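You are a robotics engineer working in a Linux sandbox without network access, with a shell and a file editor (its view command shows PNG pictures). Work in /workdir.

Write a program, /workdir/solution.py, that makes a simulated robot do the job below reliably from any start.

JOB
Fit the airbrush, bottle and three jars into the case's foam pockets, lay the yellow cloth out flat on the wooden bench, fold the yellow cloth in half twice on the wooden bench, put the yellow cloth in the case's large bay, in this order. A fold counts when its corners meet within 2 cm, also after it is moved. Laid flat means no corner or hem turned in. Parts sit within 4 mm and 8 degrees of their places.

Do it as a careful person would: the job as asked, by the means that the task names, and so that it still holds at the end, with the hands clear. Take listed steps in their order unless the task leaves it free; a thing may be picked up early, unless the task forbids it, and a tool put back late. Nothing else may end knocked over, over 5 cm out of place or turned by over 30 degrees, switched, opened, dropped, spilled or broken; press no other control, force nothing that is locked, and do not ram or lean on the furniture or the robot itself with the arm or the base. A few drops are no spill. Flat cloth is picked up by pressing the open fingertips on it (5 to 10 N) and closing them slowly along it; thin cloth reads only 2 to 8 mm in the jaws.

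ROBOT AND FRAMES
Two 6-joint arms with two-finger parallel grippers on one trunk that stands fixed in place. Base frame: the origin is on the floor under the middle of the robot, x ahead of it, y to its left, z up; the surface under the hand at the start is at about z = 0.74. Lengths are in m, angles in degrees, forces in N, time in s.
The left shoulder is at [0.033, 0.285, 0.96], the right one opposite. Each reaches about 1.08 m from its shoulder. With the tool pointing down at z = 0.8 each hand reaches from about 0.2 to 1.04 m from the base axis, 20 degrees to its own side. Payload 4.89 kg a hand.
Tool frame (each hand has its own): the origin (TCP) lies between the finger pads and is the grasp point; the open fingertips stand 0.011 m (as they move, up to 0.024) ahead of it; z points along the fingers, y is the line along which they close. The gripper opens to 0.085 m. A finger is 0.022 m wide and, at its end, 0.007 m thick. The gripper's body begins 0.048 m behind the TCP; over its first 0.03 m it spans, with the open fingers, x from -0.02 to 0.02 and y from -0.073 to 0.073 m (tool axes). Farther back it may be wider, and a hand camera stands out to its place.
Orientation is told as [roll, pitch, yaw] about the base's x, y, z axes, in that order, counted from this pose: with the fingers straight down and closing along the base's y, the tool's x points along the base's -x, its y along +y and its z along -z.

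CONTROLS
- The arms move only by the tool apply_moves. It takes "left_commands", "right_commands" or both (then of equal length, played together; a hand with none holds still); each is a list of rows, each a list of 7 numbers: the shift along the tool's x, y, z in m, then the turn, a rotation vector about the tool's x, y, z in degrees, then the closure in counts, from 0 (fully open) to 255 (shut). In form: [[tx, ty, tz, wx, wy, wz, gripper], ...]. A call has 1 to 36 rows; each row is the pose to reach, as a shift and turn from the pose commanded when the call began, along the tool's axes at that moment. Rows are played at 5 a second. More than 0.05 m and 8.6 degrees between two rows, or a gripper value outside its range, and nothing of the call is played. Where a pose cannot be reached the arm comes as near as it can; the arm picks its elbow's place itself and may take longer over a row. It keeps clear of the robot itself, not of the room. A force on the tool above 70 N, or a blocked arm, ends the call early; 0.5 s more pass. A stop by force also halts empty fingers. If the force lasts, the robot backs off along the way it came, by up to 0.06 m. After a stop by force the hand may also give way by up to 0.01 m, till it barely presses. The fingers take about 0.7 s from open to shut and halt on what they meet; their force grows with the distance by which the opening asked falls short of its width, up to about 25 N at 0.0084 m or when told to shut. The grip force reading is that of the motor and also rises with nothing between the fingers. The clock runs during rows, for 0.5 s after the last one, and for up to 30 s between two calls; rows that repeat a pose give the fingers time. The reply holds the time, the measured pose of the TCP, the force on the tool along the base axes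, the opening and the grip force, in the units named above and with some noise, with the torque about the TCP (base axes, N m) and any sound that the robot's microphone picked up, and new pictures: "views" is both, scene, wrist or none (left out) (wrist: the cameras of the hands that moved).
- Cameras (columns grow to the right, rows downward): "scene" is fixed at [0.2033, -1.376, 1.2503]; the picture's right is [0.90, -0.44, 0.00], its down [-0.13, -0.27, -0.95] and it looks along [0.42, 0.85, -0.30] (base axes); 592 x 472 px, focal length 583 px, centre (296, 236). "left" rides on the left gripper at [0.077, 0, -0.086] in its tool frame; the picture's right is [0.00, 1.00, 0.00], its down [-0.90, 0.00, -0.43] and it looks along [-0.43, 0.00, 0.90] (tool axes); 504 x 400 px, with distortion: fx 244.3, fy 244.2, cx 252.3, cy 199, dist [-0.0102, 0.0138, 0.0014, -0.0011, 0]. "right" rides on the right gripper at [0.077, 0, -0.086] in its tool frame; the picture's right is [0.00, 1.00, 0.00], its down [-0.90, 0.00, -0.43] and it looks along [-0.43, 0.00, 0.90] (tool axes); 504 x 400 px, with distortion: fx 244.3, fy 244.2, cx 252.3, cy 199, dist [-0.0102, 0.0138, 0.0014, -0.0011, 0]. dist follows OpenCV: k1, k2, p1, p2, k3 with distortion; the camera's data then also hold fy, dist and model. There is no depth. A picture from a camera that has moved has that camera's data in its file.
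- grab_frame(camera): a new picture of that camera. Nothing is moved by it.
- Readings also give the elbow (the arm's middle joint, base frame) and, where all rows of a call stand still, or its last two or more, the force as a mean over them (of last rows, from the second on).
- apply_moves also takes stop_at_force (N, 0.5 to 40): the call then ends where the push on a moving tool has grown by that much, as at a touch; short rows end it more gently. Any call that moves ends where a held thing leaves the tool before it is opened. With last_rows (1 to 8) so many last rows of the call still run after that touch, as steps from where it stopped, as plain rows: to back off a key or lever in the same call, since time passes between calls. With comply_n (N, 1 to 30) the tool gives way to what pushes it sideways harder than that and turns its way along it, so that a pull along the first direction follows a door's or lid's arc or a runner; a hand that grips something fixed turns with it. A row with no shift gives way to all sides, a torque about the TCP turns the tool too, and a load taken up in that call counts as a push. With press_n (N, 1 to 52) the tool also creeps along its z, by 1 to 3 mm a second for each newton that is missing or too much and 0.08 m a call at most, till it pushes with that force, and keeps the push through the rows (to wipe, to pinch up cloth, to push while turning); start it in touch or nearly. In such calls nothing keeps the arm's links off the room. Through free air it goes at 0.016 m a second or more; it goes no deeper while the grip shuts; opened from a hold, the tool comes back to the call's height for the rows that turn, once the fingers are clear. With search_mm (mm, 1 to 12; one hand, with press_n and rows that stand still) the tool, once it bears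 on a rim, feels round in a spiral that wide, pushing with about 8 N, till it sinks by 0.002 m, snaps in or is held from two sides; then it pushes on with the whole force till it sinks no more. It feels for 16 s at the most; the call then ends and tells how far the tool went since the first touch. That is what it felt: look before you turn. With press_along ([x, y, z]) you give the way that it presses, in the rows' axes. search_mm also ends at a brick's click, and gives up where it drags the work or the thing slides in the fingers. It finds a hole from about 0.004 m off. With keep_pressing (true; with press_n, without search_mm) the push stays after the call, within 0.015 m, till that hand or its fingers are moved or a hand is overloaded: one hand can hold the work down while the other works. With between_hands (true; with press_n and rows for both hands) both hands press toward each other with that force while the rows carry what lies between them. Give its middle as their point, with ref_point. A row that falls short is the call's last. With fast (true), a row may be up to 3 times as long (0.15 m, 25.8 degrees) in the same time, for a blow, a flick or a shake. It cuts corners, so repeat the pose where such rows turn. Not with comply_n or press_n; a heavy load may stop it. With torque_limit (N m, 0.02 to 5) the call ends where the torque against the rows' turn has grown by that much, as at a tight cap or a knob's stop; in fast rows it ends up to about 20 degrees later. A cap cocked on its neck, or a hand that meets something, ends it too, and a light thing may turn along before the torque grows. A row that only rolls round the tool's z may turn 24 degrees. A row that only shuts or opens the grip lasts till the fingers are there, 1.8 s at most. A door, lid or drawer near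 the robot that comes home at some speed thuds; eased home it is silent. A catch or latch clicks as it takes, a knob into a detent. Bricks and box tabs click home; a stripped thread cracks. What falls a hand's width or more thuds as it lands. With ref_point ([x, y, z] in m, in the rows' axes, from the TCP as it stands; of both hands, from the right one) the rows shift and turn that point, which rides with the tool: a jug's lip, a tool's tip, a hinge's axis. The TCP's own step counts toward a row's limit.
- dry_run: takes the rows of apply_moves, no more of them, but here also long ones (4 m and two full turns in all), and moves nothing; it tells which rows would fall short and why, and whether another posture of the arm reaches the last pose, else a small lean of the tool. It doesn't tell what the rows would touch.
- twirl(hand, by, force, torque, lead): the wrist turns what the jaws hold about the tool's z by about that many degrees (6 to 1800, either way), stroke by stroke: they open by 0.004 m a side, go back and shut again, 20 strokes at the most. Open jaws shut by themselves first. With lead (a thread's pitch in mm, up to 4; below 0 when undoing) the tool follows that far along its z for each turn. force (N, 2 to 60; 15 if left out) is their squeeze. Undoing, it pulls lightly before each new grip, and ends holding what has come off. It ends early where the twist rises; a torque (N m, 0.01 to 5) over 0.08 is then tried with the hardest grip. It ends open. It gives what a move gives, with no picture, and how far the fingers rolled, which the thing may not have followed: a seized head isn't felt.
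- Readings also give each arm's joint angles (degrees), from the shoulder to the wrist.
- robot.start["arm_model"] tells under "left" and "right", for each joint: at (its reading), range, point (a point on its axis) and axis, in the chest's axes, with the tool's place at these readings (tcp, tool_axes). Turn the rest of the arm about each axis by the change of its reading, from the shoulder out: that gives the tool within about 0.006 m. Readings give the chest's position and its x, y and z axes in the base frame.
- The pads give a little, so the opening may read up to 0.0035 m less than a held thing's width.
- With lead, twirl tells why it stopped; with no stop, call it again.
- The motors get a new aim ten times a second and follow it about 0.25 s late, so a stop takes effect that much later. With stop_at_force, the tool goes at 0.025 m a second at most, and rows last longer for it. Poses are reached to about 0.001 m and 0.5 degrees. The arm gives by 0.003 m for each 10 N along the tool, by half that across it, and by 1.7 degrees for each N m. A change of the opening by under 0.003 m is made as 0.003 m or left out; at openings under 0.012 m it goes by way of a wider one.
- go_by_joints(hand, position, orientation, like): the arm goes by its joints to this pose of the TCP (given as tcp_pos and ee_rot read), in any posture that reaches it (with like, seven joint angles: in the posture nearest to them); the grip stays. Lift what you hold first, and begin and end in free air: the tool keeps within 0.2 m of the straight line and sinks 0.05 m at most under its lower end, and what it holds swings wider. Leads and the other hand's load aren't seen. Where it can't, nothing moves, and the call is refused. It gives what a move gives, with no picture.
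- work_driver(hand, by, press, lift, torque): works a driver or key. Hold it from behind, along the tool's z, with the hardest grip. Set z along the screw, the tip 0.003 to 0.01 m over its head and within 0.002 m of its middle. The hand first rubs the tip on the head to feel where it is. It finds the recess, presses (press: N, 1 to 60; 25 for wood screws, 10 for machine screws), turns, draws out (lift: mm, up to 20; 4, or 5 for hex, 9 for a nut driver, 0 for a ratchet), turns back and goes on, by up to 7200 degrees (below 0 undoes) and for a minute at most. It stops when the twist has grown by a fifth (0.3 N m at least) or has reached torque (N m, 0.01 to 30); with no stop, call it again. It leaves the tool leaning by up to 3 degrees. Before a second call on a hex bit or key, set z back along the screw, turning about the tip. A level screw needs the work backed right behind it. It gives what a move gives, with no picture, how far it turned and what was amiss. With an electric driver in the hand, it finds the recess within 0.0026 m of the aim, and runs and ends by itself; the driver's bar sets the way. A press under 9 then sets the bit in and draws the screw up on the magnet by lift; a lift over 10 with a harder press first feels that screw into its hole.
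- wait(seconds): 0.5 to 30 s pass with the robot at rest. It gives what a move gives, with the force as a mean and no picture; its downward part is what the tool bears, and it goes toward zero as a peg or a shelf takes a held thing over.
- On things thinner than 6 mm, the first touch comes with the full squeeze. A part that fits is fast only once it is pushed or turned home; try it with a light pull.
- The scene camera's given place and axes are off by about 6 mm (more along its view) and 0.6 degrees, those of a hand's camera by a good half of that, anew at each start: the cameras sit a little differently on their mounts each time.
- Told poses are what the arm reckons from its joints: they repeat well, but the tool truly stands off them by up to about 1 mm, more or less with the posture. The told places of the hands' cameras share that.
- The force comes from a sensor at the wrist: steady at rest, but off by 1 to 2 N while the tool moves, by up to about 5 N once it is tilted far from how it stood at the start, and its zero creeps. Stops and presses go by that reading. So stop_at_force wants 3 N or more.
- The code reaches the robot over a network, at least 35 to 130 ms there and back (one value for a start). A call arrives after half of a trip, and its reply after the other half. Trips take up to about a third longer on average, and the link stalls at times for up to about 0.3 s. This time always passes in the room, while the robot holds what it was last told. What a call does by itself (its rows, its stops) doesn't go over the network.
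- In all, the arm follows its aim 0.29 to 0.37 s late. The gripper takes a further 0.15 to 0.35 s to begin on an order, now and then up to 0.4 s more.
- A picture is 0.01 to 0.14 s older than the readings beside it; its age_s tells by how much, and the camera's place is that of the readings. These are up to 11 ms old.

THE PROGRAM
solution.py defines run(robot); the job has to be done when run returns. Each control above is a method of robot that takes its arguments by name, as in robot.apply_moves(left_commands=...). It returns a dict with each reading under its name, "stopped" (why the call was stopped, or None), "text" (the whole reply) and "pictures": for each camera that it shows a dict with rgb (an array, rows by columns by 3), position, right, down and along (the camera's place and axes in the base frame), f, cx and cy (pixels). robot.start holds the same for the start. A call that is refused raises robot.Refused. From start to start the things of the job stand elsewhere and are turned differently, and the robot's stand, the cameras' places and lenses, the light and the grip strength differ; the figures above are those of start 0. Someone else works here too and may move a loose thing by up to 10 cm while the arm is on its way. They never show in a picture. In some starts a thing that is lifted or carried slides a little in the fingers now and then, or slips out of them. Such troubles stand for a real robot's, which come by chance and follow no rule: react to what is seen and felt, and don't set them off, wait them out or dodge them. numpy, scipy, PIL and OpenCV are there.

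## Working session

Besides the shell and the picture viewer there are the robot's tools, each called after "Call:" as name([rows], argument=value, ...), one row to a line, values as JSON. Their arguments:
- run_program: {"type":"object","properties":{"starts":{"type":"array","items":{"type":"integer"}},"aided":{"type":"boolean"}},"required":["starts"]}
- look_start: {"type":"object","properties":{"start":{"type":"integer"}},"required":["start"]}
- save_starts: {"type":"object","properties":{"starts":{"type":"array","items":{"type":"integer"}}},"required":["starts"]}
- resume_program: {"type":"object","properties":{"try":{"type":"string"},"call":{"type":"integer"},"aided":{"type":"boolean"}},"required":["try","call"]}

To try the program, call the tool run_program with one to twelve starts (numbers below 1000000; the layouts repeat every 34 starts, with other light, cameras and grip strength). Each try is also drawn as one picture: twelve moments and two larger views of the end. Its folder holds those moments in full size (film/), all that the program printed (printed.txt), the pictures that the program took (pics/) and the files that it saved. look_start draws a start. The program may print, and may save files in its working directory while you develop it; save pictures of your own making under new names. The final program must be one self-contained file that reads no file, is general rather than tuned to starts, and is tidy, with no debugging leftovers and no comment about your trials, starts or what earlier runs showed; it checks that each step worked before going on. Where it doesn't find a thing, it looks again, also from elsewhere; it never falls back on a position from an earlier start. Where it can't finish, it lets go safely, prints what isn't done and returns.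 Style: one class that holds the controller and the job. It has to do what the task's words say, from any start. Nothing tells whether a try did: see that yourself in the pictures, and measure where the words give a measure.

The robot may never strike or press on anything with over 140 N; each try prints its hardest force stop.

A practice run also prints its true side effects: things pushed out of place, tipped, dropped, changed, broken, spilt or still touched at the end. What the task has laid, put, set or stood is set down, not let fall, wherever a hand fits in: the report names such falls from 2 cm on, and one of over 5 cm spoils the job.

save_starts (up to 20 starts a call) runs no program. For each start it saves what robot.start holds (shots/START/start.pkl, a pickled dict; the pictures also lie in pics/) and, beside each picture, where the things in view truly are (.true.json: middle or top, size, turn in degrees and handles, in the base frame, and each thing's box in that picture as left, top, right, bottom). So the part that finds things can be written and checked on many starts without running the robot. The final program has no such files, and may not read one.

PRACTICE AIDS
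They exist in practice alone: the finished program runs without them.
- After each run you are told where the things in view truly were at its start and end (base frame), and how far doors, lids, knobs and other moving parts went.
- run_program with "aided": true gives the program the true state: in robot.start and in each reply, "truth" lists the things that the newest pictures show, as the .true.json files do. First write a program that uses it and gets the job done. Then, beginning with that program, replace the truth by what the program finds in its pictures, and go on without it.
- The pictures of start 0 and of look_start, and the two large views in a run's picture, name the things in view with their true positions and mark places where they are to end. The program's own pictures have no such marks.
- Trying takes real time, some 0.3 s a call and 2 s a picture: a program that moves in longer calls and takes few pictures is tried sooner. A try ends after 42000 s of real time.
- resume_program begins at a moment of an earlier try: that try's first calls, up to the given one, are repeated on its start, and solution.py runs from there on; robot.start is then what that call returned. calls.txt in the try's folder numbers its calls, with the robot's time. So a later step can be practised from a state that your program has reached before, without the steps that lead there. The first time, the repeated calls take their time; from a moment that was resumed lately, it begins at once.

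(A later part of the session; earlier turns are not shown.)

```bash
cd /workdir && cat src/50_pack.py
```

```text
    # ------------------------------------------------------------------ packing the parts

    def place_of(self, index):
        """A part as it would sit in one of the pockets."""
        kind, place = PLACES[index]
        p, R = placed(self.case, (place, np.eye(3)))
        return Record(kind=kind, p=p, R=R)

    def packed_parts(self):
        return [self.place_of(index) for index in self.packed]

    def stands_empty(self, index, views):
        """Whether a pocket's orange floor shows."""
        place = self.place_of(index)
        floor = at_height(place.p, self.top + POCKET_FLOOR) + (np.linspace(-0.05, 0.05, 21)[:, None] * place.R[:, 0] if index == 0 else 0.007 * RING)
        shares = [sample(tinted(view, "orange") * view.seen, project(view, floor)).mean() for view in views]
        return max(shares) > 0.35

    def sits(self, part, index):
        """Whether a part is where one of the pockets would hold it."""
        place, axis = self.place_of(index), 0 if part.kind is AIRBRUSH else 2
        off = middle_of(part) - middle_of(place)
        return (part.kind is place.kind and norm(off[:2]) < 0.0045 and -0.008 < off[2] < 0.006
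                and degrees_between(part.R[:, axis], place.R[:, axis]) < 7)

    def misfit(self, index, views):
        """The part that lies on a pocket without sitting in it; or None."""
        place = self.place_of(index)
        if place.kind is AIRBRUSH:
            starts = [(place.p + 0.007 * UP, place.R @ turn(toward(way), 9)) for way in range(0, 360, 90)]
            fits = [refine_part(AIRBRUSH, views, *start) for start in [(place.p, place.R)] + starts]
            part = max(fits, key=lambda fit: fit.score + 0.04 * (fit is fits[0]))
            if part.score > 0.55:
                return None if self.sits(part, index) else self.grounded(part, views)
        near = lambda p: outside(part_box(place), p) < 0.04
        return next((part for part in self.loose_parts(views, near) if outside(part_box(part), place.p) < 0.015), None)

    def loose_parts(self, views, wanted):
        """The parts that the views show outside the pockets."""
        on_bench = lambda p: self.bench.near < p[0] < self.bench.far and self.bench.right < p[1] < self.bench.left + 0.02
        on_foam = lambda p: outside(case_boxes(self.case)[1], p) < 0.02 and wanted(p)
        found = [Record(**{**vars(part), "kind": JAR}) for part in find_parts(JAR_ON_FOAM, views, self.top, on_foam) if part.score > 0.7]
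        found = distinct(found + [part for kind in KINDS for part in find_parts(kind, views, self.top, lambda p: on_bench(p) and wanted(p))])
        doubtful = lambda part: part.score < 0.7 and any(outside(part_box(other), middle_of(part)) < 0.008 for other in self.packed_parts())
        return [self.grounded(part, views) for part in found
                if not doubtful(part) and not any(self.sits(part, index) for index in range(len(PLACES)))]

    def ground(self, points, margin=0.0):
        """The height of what things rest on at the points."""
        under = [box for name, box in self.boxes.items() if name == "board"] + case_boxes(self.case)[:2]
        return np.max([np.where(outside(box, points) < margin, box.top, self.top) for box in under], axis=0)

    def grounded(self, part, views):
        """A part as it was found, put on what it rests on where it is about there; steady if it lies true on that."""
        kind, p, R = part.kind, part.p, part.R
        flat = kind is AIRBRUSH or lying(part)
        feet = p + np.array([[-0.04, 0, 0], [0.02, 0, 0]]) @ R.T if kind is AIRBRUSH else middle_of(part)[None]
        ground, tilt = self.ground(feet).max(), degrees_between(R[:, 2], UP)
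        over = middle_of(part)[2] - ground - (kind.radius if flat else kind.length / 2)
        steady = min(tilt, abs(tilt - 90)) < (20 if kind is AIRBRUSH else 8) and over < 0.005
        if steady:
            R = turn(UP, heading(R[:, 2])) @ turn([0, 1, 0], 90) if lying(part) else turn(UP, heading(R[:, 0]))
            p = middle_of(part) - over * UP - (kind is not AIRBRUSH) * kind.length / 2 * R[:, 2]
        return Record(kind=kind, p=p, R=R, score=part.score, views=views, steady=steady and self.ground(feet, -0.004).min() == ground)

    def search_parts(self, round_number):
        """Looks for the loose parts all over the bench; later rounds also look from nearer by and into the case."""
        views = self.survey()
        if self.case is None:
            raise Trouble("the case isn't to be seen")
        self.packed = {index for index in range(len(PLACES)) if not self.stands_empty(index, views)}
        if round_number:
            shift = 0.04 * (round_number % 3 - 1)
            views = self.sweep([(x + shift, left, left - 0.5) for x, left in itertools.product((0.36, 0.5, 0.64, 0.78), (0.5, 0.25))], 0.22)
        self.parts = self.loose_parts(views, lambda p: round_number > 0 or outside(self.boxes["case"], p) > 0)

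    def inspect(self, point):
        """Looks closely at a place and notes the parts round it; gives those."""
        top = max([box.top for box in map(part_box, self.parts) if outside(box, point) < 0.02], default=self.top)
        views = self.close_up(point, max(top + 0.065, self.top + 0.13))
        found = self.loose_parts(views, lambda p: norm((p - point)[:2]) < 0.13)
        self.parts = distinct(found + [part for part in self.parts if norm((middle_of(part) - point)[:2]) > 0.05])
        return [part for part in found if any(part is kept for kept in self.parts)]

    def obstacles(self, but):
        """Boxes for all that fingers must keep off, but for one part."""
        parts = [part for part in self.parts if part is not but] + self.packed_parts()
        at_home = but.kind is AIRBRUSH and norm((but.p - self.place_of(0).p)[:2]) < 0.008
        return ([box for name, box in self.boxes.items() if name == "board"] + [part_box(part) for part in parts],
                [] if at_home else case_boxes(self.case))

    def hand_room(self, hand, pose, opening, boxes):
        """Clearance of an arm and its fingers; height over a thing counts fourfold."""
        gap = min(self.room(hand, *pose), self.apart(self.others_parked({hand: pose})))
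        points = pose[0] + finger_points(opening) @ pose[1].T
        return min(gap, 4 * (points[:, 2].min() - self.top),
                   *(np.maximum(outside(box, points), 4 * (points[:, 2] - box.top)).min() for box in boxes))

    def bare(self, points):
        """How far points are from anything but bare wood."""
        return sample(self.bench.bare, ((np.asarray(points) - self.bench.grid[0, 0])[..., 1::-1]) / MAP_STEP)

    def grips_on(self, part):
        """Ways to take a part, the best first: the hand, its pose, the part's pose with it, and the fingers' slant to the part."""
        kind, axis = part.kind, part.R[:, 2]
        if kind is AIRBRUSH:
            choices = [(part.R, 0, behind, flip, 0) for behind in (0.0048, 0.0025) for flip in (0, 180)]
        elif lying(part):
            R = turn(UP, heading(axis)) @ turn([0, 1, 0], degrees_between(axis, UP))
            choices = [(R @ turn(UP, roll), slant, kind.radius * share, flip, min(abs(slant - 45), 25) + 2 * abs(roll))
                       for slant, share, flip, roll in itertools.product((45, 35, 55, 65, 90, 110), (0.5, 0.2), (0, 180), (0, 18, -18))]
            choices += [(R @ turn(UP, roll), 90, 0.003, flip, 80) for roll in (0, 15, -15, 30, -30) for flip in (90, -90) if kind is JAR]
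        else:
            R = turn(np.cross(UP, axis), degrees_between(axis, UP)) if axis[2] < 0.99 else np.eye(3)
            choices = [(R @ turn(UP, yaw), 0, 0.0, 0, 0) for yaw in range(0, 360, 15)]
            choices += [(R @ turn(UP, yaw), 25, 0.002, flip, 60) for yaw in range(0, 360, 30) for flip in (0, 180)]
        boxes, found = sum(self.obstacles(part), []), []
        for hand, (R, slant, behind, flip, cost) in itertools.product(HANDS, choices):
            axes = R @ turn([0, 1, 0], -slant) @ tool(yaw=flip)
            width, place = (kind.length, kind.length / 2 * UP) if flip % 180 else (2 * kind.radius, kind.grip_at)
            grip = backed((part.p + part.R @ place, axes), finger_reach(width) - behind)
            if self.room(hand, *grip) < -0.004:
                continue
            gap = min(self.hand_room(hand, backed(grip, back), width + 0.016, boxes) for back in (0, 0.035, 0.07))
            if gap > -0.004:
                roll = abs(self.posture(hand, *grip).joints[5])
                merit = min(gap, 0.009) + 0.6 * behind - 1e-4 * cost - 1e-5 * roll
                found.append((merit, Record(hand=hand, pose=grip, held=relative(grip, (part.p, R)), slant=slant, gap=gap, width=width)))
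        found = [grip for _, grip in sorted(found, key=lambda entry: -entry[0])]
        return [grip for grip in found if grip.gap > 0.003] or found

    @staticmethod
    def tool_for(held, pose):
        """The tool's pose that puts what it holds at a pose."""
        R = pose[1] @ held[1].T
        return pose[0] - R @ held[0], R

    def carry_way(self, kind, start, end):
        """Waypoints that carry a part just clear of what lies between two poses."""
        line = np.linspace(start[0], end[0], 20)
        boxes = [*self.boxes.values(), *([self.heap] if self.heap else []), *map(part_box, self.parts + self.packed_parts())]
        tops = [box.top for box in boxes if outside(box, line).min() < max(0.07, 0.7 * kind.length) and outside(box, start[0]) > -0.1]
        height = max(max(tops, default=self.top) + 0.015 + kind.hang, start[0][2] + 0.025, end[0][2] + 0.04)
        return [(at_height(p, height), R) for p, R in (start, end)]

    def can_carry(self, kind, hand, start, end):
        way = [start] + self.carry_way(kind, start, end)
        legs = self.between(hand, way[1], way[2])[0]
        rows = {hand: [legs(t) for t in np.linspace(0, 1, 12)], OTHER[hand]: [self.park(OTHER[hand])] * 12}
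        return self.leeway(rows) > 0.004

    def pocket_for(self, part, grips):
        """A grip and an empty pocket that the part can go to straight away, with its turn there; or None."""
        kind = part.kind
        if lying(part) or not part.steady:
            return None
        yaws = (0,) if kind is AIRBRUSH else (0, 180, 20, -20, 160, -160)
        for grip, index, yaw in itertools.product(grips, range(len(PLACES)), yaws):
            if PLACES[index][0] is kind and index not in self.packed and not grip.slant:
                place = self.place_of(index)
                end = self.tool_for(grip.held, (place.p, place.R @ turn(UP, yaw)))
                if (self.hand_room(grip.hand, end, grip.width + 0.012, self.obstacles(part)[0]) > 0.004
                        and self.room(grip.hand, *lifted(end, 0.12), margin=6.0) > 0.01 and self.can_carry(kind, grip.hand, grip.pose, end)):
                    return grip, index, yaw
        return None

    def spot_for(self, part, grips):
        """A grip, and the part's pose on bare wood that both hands reach: standing if it can be stood. Or None."""
        kind, grid = part.kind, self.bench_grid(0.02)
        grid = grid[self.within_reach("left", grid, 0.36, 0.86) & self.within_reach("right", grid, 0.36, 0.86)]
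        boxes = sum(self.obstacles(part), [])
        for grip in [grip for grip in grips if grip.slant < 90][:5] + [grip for grip in grips if grip.slant >= 90][:5]:
            goals = []
            for yaw in range(0, 360, 30):
                R = turn(UP, yaw) @ turn([0, 1, 0], 90 * (grip.slant >= 90))
                height = kind.radius if kind is AIRBRUSH or grip.slant >= 90 else 0.0
                ends = np.array([-0.065, 0, 0.065])[:, None] * R[:, 0] if kind is AIRBRUSH else np.array([0, kind.length])[:, None] * R[:, 2]
                under = grid[:, None] + np.vstack([ends, -0.06 * (R @ grip.held[1].T)[:, 2]])
                gap = np.min([self.bare(under) + 0.02 * (np.arange(len(ends) + 1) == len(ends))] + [outside(box, under) for box in boxes], axis=(0, 2))
                merit = np.minimum(gap, 0.075) - 0.03 * np.linalg.norm(grid[:, :2] - [0.55, 0], axis=1) - 0.02 * R[0, 2]
                goals += [(merit[k], (grid[k] + height * UP, R)) for k in np.argsort(-merit)[:24:2] if gap[k] > kind.radius + 0.012]
            for _, goal in sorted(goals, key=lambda entry: -entry[0])[:80]:
                end = self.tool_for(grip.held, goal)
                if (min(self.hand_room(grip.hand, backed(end, back), grip.width + 0.016, boxes) for back in (0, 0.05)) > 0.008
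                        and self.can_carry(kind, grip.hand, grip.pose, end)):
                    return grip, goal
        return None

    def take(self, part, grip):
        """Closes the jaws on a part, if it is still where it was."""
        kind, hand, self.held_width = part.kind, grip.hand, grip.width
        self.come({hand: backed(grip.pose, 0.07)}, grip.width + 0.016 + np.clip(2 * grip.gap - 0.012, 0, 0.008))
        view = add_marks(self.look(hand))
        seen = refine_part(kind, part.views + [view], part.p, part.R)
        if part_scores(kind, [view], seen.p[None], seen.R)[0] < 0.3:
            raise Trouble(f"the {kind.name} has moved")
        p = grip.pose[0] + (middle_of(seen) - middle_of(part)) * [1, 1, 0]
        if not self.go(hand, p, speed=0.025, stop_at_force=6) and norm(self.pose(hand)[0] - p) > 0.004:
            self.move({hand: [backed(self.pose(hand), 0.06)]}, speed=0.06)
            raise Trouble(f"the fingers met something on the way to the {kind.name}")
        self.jaws([hand], 0.0, rows=3)
        self.jaws([hand], 0.0)
        if not self.holds(hand):
            self.let_go(hand)
            raise Trouble(f"the jaws missed the {kind.name}")

    def holds(self, hand):
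        return -0.007 < self.opening(hand) - self.held_width < 0.004

    def let_go(self, hand):
        self.jaws([hand], max(self.opening(hand), self.held_width) + 0.013, rows=3)
        self.rest()
        self.move({hand: [backed(self.pose(hand), 0.065)]}, speed=0.08)

    def bring(self, hand, kind, end):
        """Carries a held part till the tool is over a pose, and looks."""
        if not self.move({hand: self.carry_way(kind, self.pose(hand), end)}, speed=0.15, turn_speed=36) or not self.holds(hand):
            raise Trouble(f"the {kind.name} was lost on the way")
        return self.look(hand)

    def lower(self, hand, end):
        """Lowers the tool toward a pose, feeling its way over the last stretch; gives how far short it stopped."""
        if self.move({hand: [(at_height(end[0], self.pose(hand)[0][2]), end[1]), lifted(end, 0.022)]}, speed=0.06, turn_speed=20):
            self.move({hand: [lifted(end, -0.006)]}, speed=0.01, stop_at_force=5)
        return self.pose(hand)[0][2] - end[0][2]

    def set_down(self, part, grip, goal):
        """Sets a held part down on bare wood; False where something is in the way there."""
        end = self.tool_for(grip.held, goal)
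        view = self.bring(grip.hand, part.kind, end)
        held = Record(kind=part.kind, p=goal[0] + self.pose(grip.hand)[0] - end[0], R=goal[1])
        hide(view, [body + way for body in part_bodies(held) for way in (0.008 * RING[::6] - 0.005 * UP)])
        pixels = project(view, at_height(goal[0], self.top) + (part.kind.radius + 0.008) * RING)
        seen = sample(view.seen, pixels) > 0.99
        if (sample(tinted(view, "wood") ** 0.3, pixels)[seen] < 0.3).sum() > 4:
            return False
        if self.lower(grip.hand, end) > 0.015:
            return False
        self.let_go(grip.hand)
        self.parts.append(Record(kind=part.kind, p=goal[0], R=goal[1], score=1.0))
        return True

    def fit_in(self, part, grip, index, yaw):
        """Puts a held part into a pocket; False where it doesn't go in."""
        hand, kind = grip.hand, part.kind
        end = lambda: self.tool_for(grip.held, (self.place_of(index).p, self.case[1] @ turn(UP, yaw)))
        for _ in range(2):
            view = self.bring(hand, kind, end())
            p, R = placed(self.pose(hand), grip.held)
            if not self.check_case([view], [Record(kind=kind, p=p, R=R)]):
                return False
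            short = self.lower(hand, end())
            if 0.003 < short < 0.02 and self.holds(hand):
                self.play({hand: [self.pose(hand)] * 3}, press_n=8, search_mm=4)
            if self.pose(hand)[0][2] - end()[0][2] < 0.005 or not self.holds(hand):
                self.let_go(hand)
                return True
        return False

    def check_pockets(self, indices):
        """Looks whether some pockets hold their parts as they should, and takes out a part that sits badly."""
        places = [self.place_of(index) for index in indices]
        views = [add_marks(view) for view in self.close_up(np.mean([place.p for place in places], axis=0), self.top + CLEAR_HEIGHT)]
        if not self.check_case(views):
            raise Trouble("the case has moved")
        self.packed -= {index for index in indices if self.stands_empty(index, views)}
        for index in self.packed & set(indices):
            part = self.misfit(index, views)
            if part:
                self.packed.discard(index)
                self.advance(part)
                return False
        return self.packed.issuperset(indices)

    def advance(self, part):
        """Takes a part one step on: into its pocket, or else to where it is better to be had. False if it is hemmed in."""
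        grips = self.grips_on(part)
        plan = self.pocket_for(part, grips) or self.spot_for(part, grips)
        if not plan:
            return False
        grip, into_pocket = plan[0], len(plan) == 3
        self.take(part, grip)
        self.parts = [other for other in self.parts if other is not part]
        origin = self.pose(grip.hand)
        if not (self.fit_in if into_pocket else self.set_down)(part, *plan):
            self.bring(grip.hand, part.kind, origin)
            self.lower(grip.hand, origin)
            self.let_go(grip.hand)
            raise Trouble(f"the {part.kind.name} couldn't be put where it was to go")
        if into_pocket:
            self.packed.add(plan[1])
            self.check_pockets([plan[1]])
        return True

    def pack(self):
        """Fits all parts into their pockets."""
        searches, put_off, stale = 0, [], True
        for _ in range(PACK_STEPS):
            missing = [kind for index, (kind, _) in enumerate(PLACES) if index not in self.packed]
            due = [part for kind in missing for part in sorted(self.parts, key=lambda part: -part.score) if part.kind is kind]
            try:
                if stale or (missing and not due):
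                    if searches > 4:
                        break
                    searches, stale = searches + 1, False
                    self.search_parts(searches - 1)
                elif not missing:
                    if self.check_pockets(range(len(PLACES))):
                        return
                else:
                    part = min(due, key=lambda part: sum(norm(middle_of(part) - p) < 0.03 for p in put_off) - (part.score == 1))
                    put_off.append(middle_of(part))
                    found = [new for new in self.inspect(put_off[-1]) if new.kind is part.kind and norm((middle_of(new) - put_off[-1])[:2]) < 0.05]
                    if found and self.advance(found[0]):
                        searches, put_off = 0, []
                    stale = not found and part.score > 0.6
            except Trouble as trouble:
                print("trying again:", trouble)
                self.put_down()
                stale = True
        raise Trouble("not every part is in its pocket")
```

```bash
cd /workdir && cat src/10_class.py src/40_look.py src/60_space.py src/30_motion.py
```

```text
class Job:
    """The robot's controller and the job that it does."""

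    def __init__(self, robot):
        self.robot = robot
        self.reading = dict(robot.start)
        self.closure = {hand: 0 for hand in HANDS}
        self.mount = {camera: np.zeros(6) for camera in HANDS + ("scene",)}
        self.wood = {}
        self.top = 0.74
        self.bench = Record(near=-9.0, far=9.0, right=-9.0, left=9.0)
        self.boxes = {}
        self.heap = None
        self.case = None
        self.parts = []
        self.packed = set()
        self.held_width = 0.0
        self.homes = {}
        self.cloth_at = None
        self.bitten = []
        self.holding = None
        self.led = np.zeros(3)
        self.tugs = 2
        self.arms = {}
        for hand in HANDS:
            self.measure_arm(hand)

    # ------------------------------------------------------------------ looking

    def look(self, camera):
        """A new view, with the camera's place corrected and the robot marked as hiding what is behind it."""
        self.rest()
        view = remounted(as_view(self.robot.grab_frame(camera=camera)["pictures"][camera]), self.mount[camera])
        round_one = np.vstack([RING[::3], 0.7 * (RING[::3] + UP), 0.7 * (RING[::3] - UP), UP, -UP])
        for hand in HANDS:
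            p, R = self.pose(hand)
            hide(view, [p + body @ R.T for body in gripper_bodies(self.opening(hand))])
            balls = self.outline(hand, p, R, margin=-2.0)
            if hand != camera and balls is not None:
                hide(view, [ball[:3] + 1.15 * ball[3] * round_one for ball in balls[:-3]])
        return add_colours(view, self.wood[camera]) if camera in self.wood else view

    def sweep(self, stops, height):
        """Views from both hands' cameras; each stop gives how far ahead they stand and how far to the side each does."""
        self.rise(HANDS)
        views = []
        for x, *sides in stops:
            self.travel({hand: (np.array([x, min(y, self.bench.left - 0.16), self.top + height]), tool()) for hand, y in zip(HANDS, sides)},
                        brisk=True, opening=FULL_OPENING)
            views += [self.look(hand) for hand in HANDS]
        return views

    def calibrate(self):
        """Finds how the hands' cameras sit on their mounts, and how they show the wood."""
        told = [in_tool_axes(as_view(self.robot.start["pictures"][hand]), self.pose(hand)) for hand in HANDS]
        views = self.sweep(SURVEY_STOPS[:0:-1], SURVEY_HEIGHT)
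        for k, hand in enumerate(HANDS):
            self.mount[hand] = mount_error([told[k]] + [Record(**{**vars(told[k]), "rgb": view.rgb}) for view in views[k::2]])[0]
            self.wood[hand] = wood_colour(views[k::2], self.top)
        self.wood["scene"] = wood_colour([self.look("scene")], self.top)

    def survey(self):
        """Maps the bench and the larger things on it; gives the views."""
        views = self.sweep(SURVEY_STOPS, SURVEY_HEIGHT)
        self.bench = find_bench(views, self.top)
        grid = self.bench.grid
        wood = np.nan_to_num(from_above(views, lambda view: tinted(view, "wood"), self.top, grid)) > 0.55
        self.bench.bare = MAP_STEP * ndimage.distance_transform_edt(np.pad(closed(wood, 1), 1))[1:-1, 1:-1]
        self.heap = find_heap(views, yellow, self.top, 0.075, grid)
        found = {"board": find_board(views, self.top, grid),
                 "shirt": find_heap(views, lambda view: tinted(view, "teal"), self.top, 0.052, grid)}
        self.boxes.update({name: box for name, box in found.items() if box})
        self.cloth_at = at_height(self.heap.middle, self.top) if self.heap else None
        guess = spot_case(views, self.top, grid)
        if guess is not None:
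            self.note_case(views, guess, (6, 4, 2, 2))
        self.homes = {**{name: box.middle for name, box in self.boxes.items()}, **self.homes}
        return views

    def note_case(self, views, guess, *tries):
        """Measures the case's place, given a guess; False where the views don't show it there."""
        (x, y, yaw), share = max((fit_case(views, self.top, guess, reaches) for reaches in tries), key=lambda fit: fit[1])
        if share > CASE_SHARE:
            self.case = np.array([x, y, self.top]), turn(UP, yaw)
            self.boxes["case"] = box_at((x, y), yaw, CASE_SIZE, self.top + CASE_SIZE[2])
        return share > CASE_SHARE

    def check_case(self, views, covering=()):
        """Measures the case anew in close views, leaving out what parts cover."""
        views = [Record(**{**vars(view), "seen": view.seen.copy()}) for view in views]
        for view in views:
            hide(view, [body for part in [*covering, *self.packed_parts()] for body in part_bodies(part)])
        return self.note_case(views, [*self.case[0][:2], heading(self.case[1][:, 0])], (3, 2, 2), (6, 3, 2), (12, 6, 3, 2))

    def over(self, point, height, aheads, unlike=()):
        """The idle hand that looks at a point best, and its poses for that, with the fingers so far beyond the point.

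        The camera is kept off the sides from which it has looked already."""
        best = None
        for lean, hand, yaw in itertools.product((0, 14, 26), self.idle(), range(-180, 180, 30)):
            frame = at_height(point, self.top), turn(np.cross(UP, [0.3, 0, 0] - at_height(point, 0)), lean)
            poses = [placed(frame, ((height - self.top + 0.001 * lean) * UP + ahead * toward(yaw), tool(yaw=yaw))) for ahead in aheads]
            gap = min(min(self.room(hand, *pose), self.apart(self.others_parked({hand: pose}))) for pose in poses)
            merit = (min(gap, 0.015) - 3e-4 * lean - 0.004 * norm(point - self.arms[hand].base)
                     - 1e-5 * degrees_between(poses[0][1][:, 0], self.pose(hand)[1][:, 0])
                     - 0.006 * sum(degrees_between(poses[0][1][:, 0], side) < 75 for side in unlike))
            if best is None or merit > best[0]:
                best = (merit, gap, hand, poses)
        if best[1] < 0:
            raise Trouble("a place is out of the cameras' reach")
        return best[2:]

    def close_up(self, point, height):
        hand, poses = self.over(point, height, (0.06, -0.04))
        self.come({hand: poses[0]}, FULL_OPENING)
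        views = [self.look(hand)]
        self.move({hand: poses[1:]}, speed=0.12)
        return views + [self.look(hand)]

    def see_cloth(self, height=0.41, looks=3):
        """The cloth's outline, from as many views as it takes to show all of it."""
        views, sides = [], []
        for _ in range(looks):
            hand, (pose,) = self.over(self.cloth_at, self.top + height, (-0.01,), sides)
            self.come({hand: pose}, FULL_OPENING)
            views.append(self.look(hand))
            sides.append(pose[1][:, 0])
            shape = cloth_shape(views, self.ground(self.cloth_at, -0.004) + 0.002, self.cloth_at)
            if shape is None or shape.sure.mean() < 0.1:
                self.cloth_at = None
                raise Trouble("the cloth isn't where it was")
            self.cloth_at = at_height(shape.middle, self.top)
            if shape.sure.all():
                break
        return shape

    # ------------------------------------------------------------------ room on the bench

    def free(self, points, lowest=0.0, edge=True):
        """Level distance of points from the bench's ends and from all that stands higher than so much on it."""
        x, y = points[..., 0], points[..., 1]
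        gaps = [self.bench.far - x, self.bench.left - y, y - self.bench.right] + [x - self.bench.near] * edge
        return np.min(gaps + [outside(box, points) for box in self.boxes.values() if box.top > self.top + lowest], axis=0)

    def free_map(self, lowest=0.0, edge=True):
        """The same as free, as a function that is quick for very many points."""
        table = self.free(np.moveaxis(np.mgrid[0:1.3:0.003, -0.9:0.9:0.003], 0, -1), lowest, edge)
        return lambda points: table[tuple(np.moveaxis(np.clip(np.rint((points[..., :2] + [0, 0.9]) / 0.003), 0, np.array(table.shape) - 1).astype(int), -1, 0))]

    def bench_grid(self, step):
        x, y = np.mgrid[max(self.bench.near, 0.3):1.0:step, -0.45:0.55:step]
        return np.column_stack([x.ravel(), y.ravel(), np.full(x.size, self.top)])

    def within_reach(self, hand, points, nearest=0.33, farthest=0.88):
        span = np.linalg.norm((points - self.arms[hand].base)[..., :2], axis=-1)
        return (span > nearest) & (span < farthest)

    def note_packed(self):
        self.boxes.update({index: part_box(self.place_of(index)) for index in self.packed})

    def push(self, name, away):
        """Slides the board or the case a little, square to its sides; the case is pushed from within its bay."""
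        box = self.boxes[name]
        axes = turn(UP, box.yaw)
        side = int(np.argmax(np.abs(away @ axes)))
        way = axes[:, side] * np.sign(away @ axes[:, side])
        distance = min(MOST_PUSH - norm(box.middle - self.homes[name]), box.middle[1] - box.half @ np.abs(axes[1, :2]) - self.bench.right)
        if name == "case":
            wall = axes @ BAY_MIDDLE @ way + BAY_SIZE[side] / 2
        else:
            wall = -box.half[side]
        opening = 0.04 if name == "case" else 0.075
        for hand in sorted(HANDS, key=lambda hand: norm(box.middle - self.arms[hand].base)):
            for grips in self.grip_choices({hand: (box.middle + (wall - 0.021) * way, np.cross(UP, way))}, opening, uneven=0.009):
                p, R = lifted(grips[hand], 0.0025)
                if distance > 0.008 and self.room(hand, p + (0.01 + distance) * way, R) > -0.02:
                    self.come({hand: (p + 0.03 * UP, R)}, opening)
                    self.go(hand, p, speed=0.025, stop_at_force=6)
                    start = self.pose(hand)[0]
                    self.shift([hand], (0.01 + distance) * way, speed=0.02, stop_at_force=25)
                    box.middle = box.middle + max((self.pose(hand)[0] - start) @ way - 0.01, 0) * way
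                    self.shift([hand], -0.01 * way, speed=0.05)
                    self.rise([hand])
                    return

    def make_room(self):
        """Widens the space between the board and the case, where the cloth wouldn't lie free in it."""
        self.note_packed()
        grips = self.abreast(np.array([0.55, 0.0, self.top + 0.3]), CLOTH_SIDE - 2 * SIDE_IN)
        for name, other, wanted in (("board", "case", 0.025), ("case", "board", 0.015)):
            lay = self.plan_spread([(grips, 0), (grips, 180)], 0.27)
            if "board" in self.boxes and (lay is None or lay.gap < wanted):
                self.push(name, self.boxes[name].middle - self.boxes[other].middle)
                self.case = at_height(self.boxes["case"].middle, self.top), self.case[1]
                self.survey()
                self.note_packed()

    # ------------------------------------------------------------------ motion

    def pose(self, hand):
        return np.array(self.reading[hand + "_tcp_pos"], float), tool(*self.reading[hand + "_ee_rot"])

    def opening(self, hand):
        return float(self.reading[hand + "_gripper_width"])

    def force(self, hand):
        return np.array(self.reading[hand + "_ft_force"], float)

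    def between(self, hand, start, end):
        """The straight way from one pose to another, rolling the wrist the way that its range allows."""
        (p0, R0), (p1, R1) = start, end
        local = R0.T @ R1
        axis = np.cross(UP, local[:, 2])
        swing = unit(axis) * np.degrees(np.arctan2(norm(axis), local[2, 2]))
        twist = heading((Rotation.from_rotvec(-swing, degrees=True).as_matrix() @ local)[:, 0])
        place = lambda t, roll: (p0 + t * (p1 - p0),
                                 R0 @ Rotation.from_rotvec(t * swing, degrees=True).as_matrix() @ turn(UP, t * roll))
        postures = [self.posture(hand, *place(t, twist)) for t in np.linspace(0, 1, 9)]
        rolls = np.array([q.joints[5] for q in postures if q is not None])
        if len(rolls) > 1:
            extra = (rolls[-1] - rolls[0]) - wrap(np.diff(rolls)).sum()
            twist += 360.0 * round(extra / 360.0) * self.arms[hand].sign[5]
        return (lambda t: place(t, twist)), norm(p1 - p0), norm(swing), abs(twist)

    def plan(self, targets, speed, turn_speed=38.0):
        """Poses, row by row, that take the hands through their waypoints together, easing in and out."""
        legs = {}
        for hand, points in targets.items():
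            points = [self.pose(hand)] + list(points)
            legs[hand] = [self.between(hand, a, b) for a, b in zip(points, points[1:])]
        count = max(len(leg) for leg in legs.values())
        lasts = [max(max(leg[k][1] / speed, np.hypot(leg[k][2], leg[k][3]) / turn_speed, 1e-4)
                     for leg in legs.values() if k < len(leg)) for k in range(count)]
        ends = np.concatenate([[0], np.cumsum(lasts)])
        steps = int(np.ceil(ends[-1] * 5))
        pace = np.array([0.5] + [1.0] * (steps - 1) + [0.5, 0.15]) if steps > 1 else np.array([0.8, 0.2])
        rows = {hand: [] for hand in targets}
        for moment in np.cumsum(pace) / pace.sum() * ends[-1]:
            k = int(min(np.searchsorted(ends, moment, side="right") - 1, count - 1))
            for hand, leg in legs.items():
                rows[hand].append(leg[k][0](min((moment - ends[k]) / lasts[k], 1.0)) if k < len(leg) else leg[-1][0](1.0))
        return rows

    def play(self, poses, closures=None, **options):
        """Plays rows of absolute poses; True where all of them were played."""
        total = len(next(iter(poses.values())))
        calls = int(np.ceil(total / 36))
        origin = {hand: self.pose(hand) for hand in poses}
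        for chunk in np.array_split(np.arange(total), calls):
            commands = {}
            for hand, rows in poses.items():
                p0, R0 = origin[hand]
                grips = (closures or {}).get(hand) or [self.closure[hand]] * total
                commands[hand + "_commands"] = [
                    [*map(float, R0.T @ (rows[k][0] - p0)),
                     *map(float, Rotation.from_matrix(R0.T @ rows[k][1]).as_rotvec(degrees=True)), int(grips[k])]
                    for k in chunk]
                origin[hand] = rows[chunk[-1]]
                self.closure[hand] = int(grips[chunk[-1]])
            reply = self.robot.apply_moves(**commands, **options)
            self.reading.update(reply)
            if reply["stopped"] or "out of reach" in reply["text"]:
                return False
        return True

    def move(self, targets, speed=0.22, opening=None, turn_speed=38.0, **options):
        """Takes each hand in targets through its list of poses; the jaws go to the opening on the way."""
        if opening is not None:
            for hand in targets:
                self.closure[hand] = self.counts(opening)
        return self.play(self.plan(targets, speed, turn_speed), **options)

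    def through(self, steps, **options):
        """Takes the hands through steps, each of which has a pose for every one of them."""
        return self.move(per_hand(steps), **options)

    def hurry(self, targets, **options):
        """A brisk move, for empty hands in free air."""
        return self.move(targets, speed=0.38, turn_speed=70.0, fast=True, **options)

    def travel(self, goals, brisk=False, **options):
        """Takes the hands to their goals by the first of a few ways that keeps clear of everything."""
        raised = lambda pose, z: (at_height(pose[0], max(pose[0][2], self.top + z)), pose[1])
        ways = [[{hand: [goal] for hand, goal in goals.items()}]]
        for z in (0.18, 0.3):
            ways.append([{hand: [raised(self.pose(hand), z), raised(goal, z), goal] for hand, goal in goals.items()}])
        ways.append([{hand: [raised(self.pose(hand), 0.18), self.park(hand), raised(goal, 0.18), goal]
                      for hand, goal in goals.items()}])
        best = None
        for way in ways:
            least = self.leeway(self.plan(way[0], 0.22))
            if best is None or least > best[0] + 0.003:
                best = (least, way[0])
            if least > 0.012:
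                break
        return self.hurry(best[1], **options) if brisk else self.move(best[1], **options)

    def park(self, hand):
        x, y, yaw = {"left": (0.42, 0.42, -45), "right": (0.4, -0.56, 20)}[hand]
        return np.array([x, y, self.top + 0.28]), tool(yaw=yaw)

    @staticmethod
    def side(hand):
        return 1 if hand == "left" else -1

    def idle(self):
        return [hand for hand in HANDS if hand != self.holding]

    def others_parked(self, poses):
        """The poses, and the parking place for an idle hand that has none."""
        return {**{hand: self.park(hand) for hand in self.idle()}, **poses}

    def come(self, poses, opening):
        """Brings empty hands to their poses from above."""
        self.rise(self.idle())
        self.closure.update({hand: self.counts(opening) for hand in poses})
        over = {hand: (at_height(p, max(p[2], self.top + CLEAR_HEIGHT)), R) for hand, (p, R) in poses.items()}
        self.travel(self.others_parked(over), brisk=True)
        if any(over[hand][0][2] > poses[hand][0][2] + 0.001 for hand in poses):
            self.move({hand: [pose] for hand, pose in poses.items()}, speed=0.09)

    def rise(self, hands):
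        """Takes hands straight up, till they are clear of all that is on the bench."""
        low = [hand for hand in hands if self.pose(hand)[0][2] < self.top + CLEAR_HEIGHT - 0.005]
        if low:
            self.move({hand: [(at_height(self.pose(hand)[0], self.top + CLEAR_HEIGHT), self.pose(hand)[1])] for hand in low}, speed=0.15)

    def go(self, hand, p=None, R=None, **options):
        here, axes = self.pose(hand)
        return self.move({hand: [(here if p is None else np.asarray(p, float), axes if R is None else R)]}, **options)

    def shift(self, hands, by, **options):
        return self.move({hand: [(self.pose(hand)[0] + by, self.pose(hand)[1])] for hand in hands}, **options)

    @staticmethod
    def counts(opening):
        return int(round(np.clip(255 * (1 - opening / FULL_OPENING), 0, 255)))

    def jaws(self, hands, opening, rows=1, **options):
        """Takes the jaws to an opening, over so many rows."""
        closures = {hand: [round(c) for c in np.linspace(self.closure[hand], self.counts(opening), rows + 1)[1:]]
                    for hand in hands}
        return self.play({hand: [self.pose(hand)] * rows for hand in hands}, closures, **options)

    def put_down(self):
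        """Sets down whatever the hands hold, where they are, and takes them clear."""
        hands = [hand for hand in HANDS if self.closure[hand] == 255 and self.opening(hand) > HOLDS_CLOTH]
        down_to = lambda z: {hand: [(at_height(self.pose(hand)[0], min(self.pose(hand)[0][2], self.top + z)), self.pose(hand)[1])] for hand in hands}
        if hands:
            self.move(down_to(0.17), speed=0.12)
            self.move(down_to(FINGER_REACH + 0.004), speed=0.025, stop_at_force=5)
            self.jaws(hands, max(map(self.opening, hands)) + 0.025, rows=3)
        self.holding = None
        self.rise(HANDS)

    def rest(self, seconds=0.5):
        self.reading.update(self.robot.wait(seconds=seconds))
```

```bash
cd /workdir && ls runs | tail -4; grep -n -E "rub |press |DRAWN|PRINT (drawn|relaid)|PRINT   at" runs/042_start41/dev.txt | cut -c1-330 | tail -32; cat tools/ed.py; cat tools/dryall.sh
```

```text
039_start41
040_start41
041_start41
042_start41
55:   [43 911/263] l [0.8282, 0.2698, 0.766] [-0.1, 0.2, 84.2] w=0.0 F=[-1.1, 1.5, 5.9] T=[-0.18, 0.05, -0.01] | r [0.5206, 0.3013, 0.7663] [-0.3, -0.1, 84.5] w=0.0 F=[-1.1, -1.3, 6.4] T=[0.01, -0.04, 0.02] press touch_down lee 0.045 
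56:   [44 914/278] l [0.8446, 0.2679, 0.766] [0.0, -0.2, 84.2] w=0.0 F=[-1.6, 2.4, 4.6] T=[-0.29, 0.26, -0.01] | r [0.5055, 0.3031, 0.766] [-0.3, -0.2, 84.4] w=0.0 F=[3.8, -0.2, 5.5] T=[-0.05, -0.12, 0.03] rub draw_flat lee 0.046 
57:DRAWN
63:PRINT drawn #7 1.02 [332. 334.] ex 5 lack 6 blunt 6 True [330. 333. 328. 329.] [468. 464.] free 10
64:PRINT   at [[-227, -188, 7], [102, -165, 1], [79, 167, 1], [-248, 141, 6]] 170 22
69:   [52 931/301] l [0.8016, 0.2994, 0.763] [0.0, 0.0, 87.0] w=0.05 F=[0.0, 2.2, 8.1] T=[-0.31, 0.17, 0.0] | r [0.7686, 0.0018, 0.763] [0.0, 0.3, 85.4] w=0.0504 F=[-1.2, -0.8, 8.9] T=[-0.04, 0.09, 0.02] press touch_down lee 0.035 
70:   [53 941/342] l [0.8017, 0.2997, 0.7663] [-0.1, 0.0, 86.9] w=0.0028 F=[-0.4, 2.0, 7.8] T=[-0.24, 0.16, -0.02] | r [0.7692, 0.0021, 0.7689] [-0.3, 0.2, 85.3] w=0.0071 F=[1.1, 0.4, 8.3] T=[-0.09, -0.07, 0.02] rub pinch lee 0.032 
85:   [67 964/438] l [0.7928, 0.3265, 0.7676] [-0.2, 0.0, 90.2] w=0.0028 F=[-2.7, 1.3, 14.0] T=[-0.31, 0.1, -0.04] | r [0.7923, 0.0272, 0.7698] [-0.4, 0.3, 90.3] w=0.0032 F=[-3.5, 0.1, 13.2] T=[-0.15, -0.03, -0.03] press smooth_out lee 0.039 
86:   [68 968/452] l [0.8234, 0.3267, 0.7599] [0.4, 0.1, 90.2] w=0.0636 F=[-2.7, 0.1, 14.0] T=[-0.18, 0.41, -0.04] | r [0.8219, 0.0269, 0.7603] [0.0, 0.0, 90.1] w=0.0636 F=[-3.4, 0.3, 12.6] T=[-0.02, 0.29, -0.01] rub smooth_out lee 0.022 
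94:PRINT relaid #11 0.94 [305. 334.] ex 15 lack 10 blunt 12 False [314. 337. 300. 324.] [461. 441.] free 12
95:PRINT   at [[114, 162, 3], [-200, 160, 1], [-200, -177, 1], [100, -162, 4]] 0 0
99:   [77 986/476] l [0.8557, 0.17, 0.766] [0.0, 0.0, -89.8] w=0.0 F=[-0.7, 2.3, 6.3] T=[-0.28, 0.11, -0.01] | r [0.5652, 0.168, 0.766] [0.3, -0.1, 90.5] w=0.0 F=[-1.2, -0.4, 4.8] T=[-0.08, -0.06, 0.01] press touch_down lee 0.061 
100:   [78 988/492] l [0.8812, 0.1694, 0.766] [-0.2, 0.0, -89.8] w=0.0 F=[-3.9, 1.2, 6.4] T=[-0.18, 0.23, 0.0] | r [0.5409, 0.1678, 0.7658] [-0.2, -0.2, 90.4] w=0.0 F=[4.8, -0.1, 6.7] T=[0.01, -0.18, 0.02] rub draw_flat lee 0.058 
101:DRAWN
107:PRINT drawn #12 1.00 [332. 330.] ex 8 lack 7 blunt 9 True [321. 336. 325. 325.] [466. 458.] free 8
108:PRINT   at [[108, 162, 5], [-212, 160, 1], [-212, -176, 1], [112, -163, 4]] 0 0
113:   [86 1005/513] l [0.5914, 0.3129, 0.7626] [0.2, 0.1, -92.6] w=0.0504 F=[-0.4, 0.8, 7.5] T=[-0.14, 0.16, 0.01] | r [0.593, 0.0173, 0.7629] [-0.2, -0.2, 90.0] w=0.05 F=[-1.8, -0.7, 7.9] T=[-0.06, 0.0, 0.03] press touch_down lee 0.014 
114:   [87 1015/554] l [0.5915, 0.3133, 0.7674] [0.1, 0.4, -92.7] w=0.008 F=[0.1, 0.6, 7.8] T=[-0.15, 0.15, 0.0] | r [0.5936, 0.0172, 0.7663] [-0.2, -0.2, 89.9] w=0.0048 F=[1.4, 0.4, 8.3] T=[-0.1, -0.06, 0.0] rub pinch lee 0.012 
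129:   [101 1038/669] l [0.5843, 0.3113, 0.7711] [0.5, -0.1, -100.0] w=0.0071 F=[2.9, 0.8, 11.5] T=[-0.16, 0.05, -0.03] | r [0.5335, 0.0236, 0.7672] [0.2, -0.1, 79.6] w=0.0024 F=[-1.6, -1.6, 13.1] T=[-0.04, 0.12, 0.0] press smooth_out lee 0.036 
130:   [102 1041/681] l [0.5549, 0.3172, 0.7601] [1.0, -0.2, -100.1] w=0.0629 F=[4.2, 0.9, 12.1] T=[-0.23, -0.07, -0.03] | r [0.5045, 0.029, 0.7598] [-1.0, -0.1, 79.6] w=0.0631 F=[3.3, -1.1, 13.1] T=[-0.03, -0.31, 0.0] rub smooth_out lee 0.034 
138:PRINT relaid #16 0.93 [334. 302.] ex 27 lack 19 blunt 10 False [301. 318. 331. 326.] [464. 437.] free -14
139:PRINT   at [[-202, -168, 5], [98, -164, 1], [133, 152, 1], [-198, 158, 5]] 170 22
143:   [111 1058/706] l [0.7837, 0.1257, 0.766] [-0.4, -0.1, 78.3] w=0.0 F=[-0.5, 2.7, 6.5] T=[-0.3, 0.16, 0.01] | r [0.5109, 0.1813, 0.7667] [-0.2, -0.2, 78.4] w=0.0 F=[-1.0, -0.8, 6.4] T=[-0.09, 0.03, 0.03] press touch_down lee 0.060 
144:   [112 1061/718] l [0.8164, 0.1191, 0.7646] [-0.1, 0.0, 78.3] w=0.0 F=[-0.1, 1.2, 2.1] T=[-0.15, 0.1, -0.02] | r [0.4793, 0.1882, 0.7669] [0.0, -0.2, 78.4] w=0.0 F=[1.5, 0.1, 5.3] T=[-0.06, -0.04, 0.01] rub draw_flat lee 0.058 
145:DRAWN
151:PRINT drawn #17 0.97 [326. 328.] ex 12 lack 27 blunt 19 False [326. 305. 336. 325.] [468. 445.] free -24
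152:PRINT   at [[-206, -168, 5], [120, -152, 1], [136, 152, 0], [-200, 157, 1]] 170 22
156:   [120 1077/742] l [0.7833, 0.1276, 0.7661] [0.1, 0.2, 78.2] w=0.0 F=[-0.2, 1.1, 5.1] T=[-0.11, 0.08, -0.01] | r [0.4804, 0.1915, 0.7666] [0.0, -0.2, 78.0] w=0.0 F=[-1.4, -0.9, 6.3] T=[-0.07, -0.1, 0.01] press touch_down lee 0.062 
157:   [121 1080/753] l [0.8165, 0.1204, 0.7644] [0.2, 0.2, 78.2] w=0.0 F=[-0.6, 2.4, 1.9] T=[-0.26, 0.11, 0.0] | r [0.4814, 0.1917, 0.7666] [-0.1, -0.2, 78.0] w=0.0 F=[0.7, -0.2, 6.6] T=[-0.11, -0.12, 0.03] rub draw_flat lee 0.058 
158:DRAWN
164:PRINT drawn #18 0.96 [327. 325.] ex 11 lack 31 blunt 23 False [326. 304. 332. 324.] [468. 441.] free -22
165:PRINT   at [[-210, -167, 4], [116, -149, 1], [131, 154, 3], [-202, 157, 4]] 170 22
def sub(f,a,b,n=1):
    f='/workdir/src/'+f if '/' not in f else f
    s=open(f).read(); assert s.count(a)>=1,(f,a); open(f,'w').write(s.replace(a,b,n))
def cut(f,a,b,new):
    f='/workdir/src/'+f if '/' not in f else f
    s=open(f).read(); i=s.index(a); k=s.index(b,i) if b else len(s); open(f,'w').write(s[:i]+new+s[k:])
#!/bin/bash
cd /workdir; (timeout 280 python3 tools/dry2.py 0 1 2 3 4 5 6 7 8 9 10 11 > /tmp/o1 2>&1 & timeout 280 python3 tools/dry2.py 12 13 14 15 16 17 18 19 20 21 22 23 > /tmp/o2 2>&1; wait); cat /tmp/o1 /tmp/o2 | cut -c1-300 | head -40
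```

```bash
cd /workdir && cat tools/dry2.py; cat tools/t_flat.py
```

```text
"""Plans the whole cloth job on a kinematic stand-in with made-up cloth shapes."""
exec(open('/workdir/tools/lib.py').read()); from fake import Fake; import time,traceback
def poly_shape(C):
    C=np.array(C)*[1,1,0]; rim=along_lines(np.stack([C,np.roll(C,-1,0)],1),.0016)[0]
    g=np.stack(np.mgrid[0:1.3:SHAPE_STEP,-.7:.7:SHAPE_STEP,0:1],-1)[:,:,0]; m=np.zeros(g.shape[:2],np.uint8)
    cv2.fillPoly(m,[np.int32((C[:,:2]+[0,.7])/SHAPE_STEP)[:,::-1]],1); m=m>0
    return Record(rim=rim,sure=np.ones(len(rim),bool),inner=g[m],middle=g[m].mean(0),area=m.sum()*SHAPE_STEP**2,shade=lambda p:0*p[...,0])
def rect_at(mid,yaw,l,w): return mid+np.array([(1,1,0),(-1,1,0),(-1,-1,0),(1,-1,0)])*[l/2,w/2,0]@turn(UP,yaw).T
hanging_tip=lambda v,r:Record(length=.41,grip=np.array([-.07,-.01,.388]),along=toward(85),miss=0)
ROT=float(os.environ.get('ROT',0)); AGAIN=int(os.environ.get('AGAIN',0))
yellow=lambda v:np.ones(5000,bool)
class Dry(Job):
    def __init__(s,n):
        super().__init__(Fake(n)); T=things(n); get=lambda k:[o for o in T if o['name']==k][0]; b=get('wooden bench')['top']
        s.bench=Record(near=b[0]-.395,far=b[0]+.395,left=b[1]+.595,right=b[1]-.595); o=get('airbrush case')
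        s.case=at_height(o['centre'],.74),turn(UP,o['yaw']); s.boxes['case']=box_at(o['centre'],o['yaw'],CASE_SIZE,.7715)
        o=get('airbrush board'); s.boxes['board']=box_at(o['centre'],o['yaw'],BOARD_SIZE,.748); s.boxes['shirt']=box_at([b[0]+.11,b[1]+.387],0,[.25,.26],.792,.1)
        s.homes={k:x.middle for k,x in s.boxes.items()}; s.packed=set(range(5)); s.cloth_at=at_height(get('yellow cloth')['centre'],.74)
        s.C=s.cloth_at+.08*RING; s.out=[]; s.n=0; s.bad=[]; s.state=0
    def survey(s): pass
    def check_case(s,*a): return True
    def tug(s,sh,side):
        m=s.cloth_at; ok=super().tug(sh,side); s.out.append(f"tug{int(ok)}"+f"/{1000*norm(s.cloth_at-m):.0f}"*ok)
        if ok: s.C=rect_at(s.cloth_at,heading(side.inward),.335,.335); s.out.append(f'free {1000*s.free(np.array(poly_shape(s.C).rim)).min():.0f}')
        return ok
    def scoop(s,*a): super().scoop(*a); return True
    def pat(s,*a): n=s.reading['clock']; super().pat(*a); s.out.append('pat' if s.reading['clock']>n else 'NOPAT')
    def fold_again(s,sh,sp):
        b=bounds(sh); r=super().fold_again(sh,sp); s.out.append('turn %s'%(r and round(heading(-r[1]))))
        if r: s.C=rect_at(b.middle-.0835*r[1],heading(r[1]),.168,.168)
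        return r
    def stow(s,sh,sp):
        p=s.plan_stow(bounds(sh),sp); r=super().stow(sh,sp); s.out.append('stow '+str(p and (list(p.stands)[0][0],round(heading(p.frame[:,0])),round(wrap(heading(p.out)-heading(s.case[1][:,0]))))))
        if r: s.C=rect_at(s.cloth_at,heading(r[1]),.168,.168)
        return r
    def look(s,c): return Record(origin=np.zeros(3),axes=np.eye(3),seen=True)
    def see_cloth(s,*a,**k):
        hand,(pose,)=s.over(s.cloth_at,s.top+(a[0] if a else .41),(-.01,)); s.come({hand:pose},FULL_OPENING); return poly_shape(s.C)
    def push(s,name,away): m=s.boxes[name].middle; super().push(name,away); s.out.append('P'+name[0])
    def drag(s,lay):
        super().drag(lay); f=sys._getframe(1).f_code.co_name; o=toward(lay.out); a=toward(lay.out+90); back=lay.end-lay.depth*o
        s.out.append(f"{f[:4]}{len(lay.hold)}:{lay.out:.0f}/{lay.swing:.0f}{'L'*(lay.lean>0)} {1000*getattr(lay,'gap',0):.0f}")
        if f=='open_out': s.C=[lay.end+.233*a,lay.end-.233*a,lay.end-.233*o]
        if f=='spread':
            s.n+=1; s.C=rect_at(lay.end+(-.07)*o,lay.out+ROT,.333,.333)
            if s.n==1 and AGAIN: C=s.C; s.C=[c for i in range(4) for c in ([C[i]] if i!=2 else [C[i]+.1*unit(C[i-1]-C[i]),C[i]+.1*unit(C[(i+1)%4]-C[i])])]
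        if f=='fold_once': s.C=rect_at(back+.0825*o,lay.out,.167,.335)
    def play(s,poses,closures=None,**o):
        lee=s.leeway(poses)
        n='/'.join(sys._getframe(k).f_code.co_name for k in(2,3,4))
        if lee<.003 and 'push' not in n: s.bad.append((n,round(lee,3)))
        return super().play(poses,closures,**o)
import signal
def boom(*a): raise TimeoutError('too long')
signal.signal(signal.SIGALRM,boom)
for n in map(int,sys.argv[1:]):
    j=Dry(n); t=time.process_time(); signal.alarm(int(os.environ.get('T',30)))
    try: j.make_room(); j.put_cloth_away()
    except Exception as e: print('  !!',repr(e)[:80],[f.name for f in traceback.extract_tb(e.__traceback__)][2:8])
    print(n,round(j.reading['clock']),'cpu',round(time.process_time()-t),' | '.join(j.out)[:330],str(j.bad)[:120],flush=True)
"""t_flat.py RUN[:START] i,j,.. : top views of the cloth"""
exec(open('/workdir/tools/lib.py').read())
ims=[]
for arg in sys.argv[1:]:
  run,ks=arg.rsplit(':',1); run=run.replace(':','_start') if ':' in run else run+'_start41'; L=log(run)
  for k in map(int,ks.split(',')):
    e=L[k]; c=true(e,'yellow cloth')[0]; im=np.ascontiguousarray(gamma(rect(as_view(e['pic']),c['centre'],0,.23,.23,float(os.environ.get('RES',.001)),.742),1.2))
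    cv2.putText(im,f'{run[-2:]}:{k}',(2,14),0,.5,(0,0,255),1); ims.append(im)
N=int(os.environ.get('N',4)); ims+=[np.zeros_like(ims[0])]*(-len(ims)%N)
cv2.imwrite('/workdir/v/a.png',np.vstack([np.hstack(ims[k:k+N]) for k in range(0,len(ims),N)]))
```

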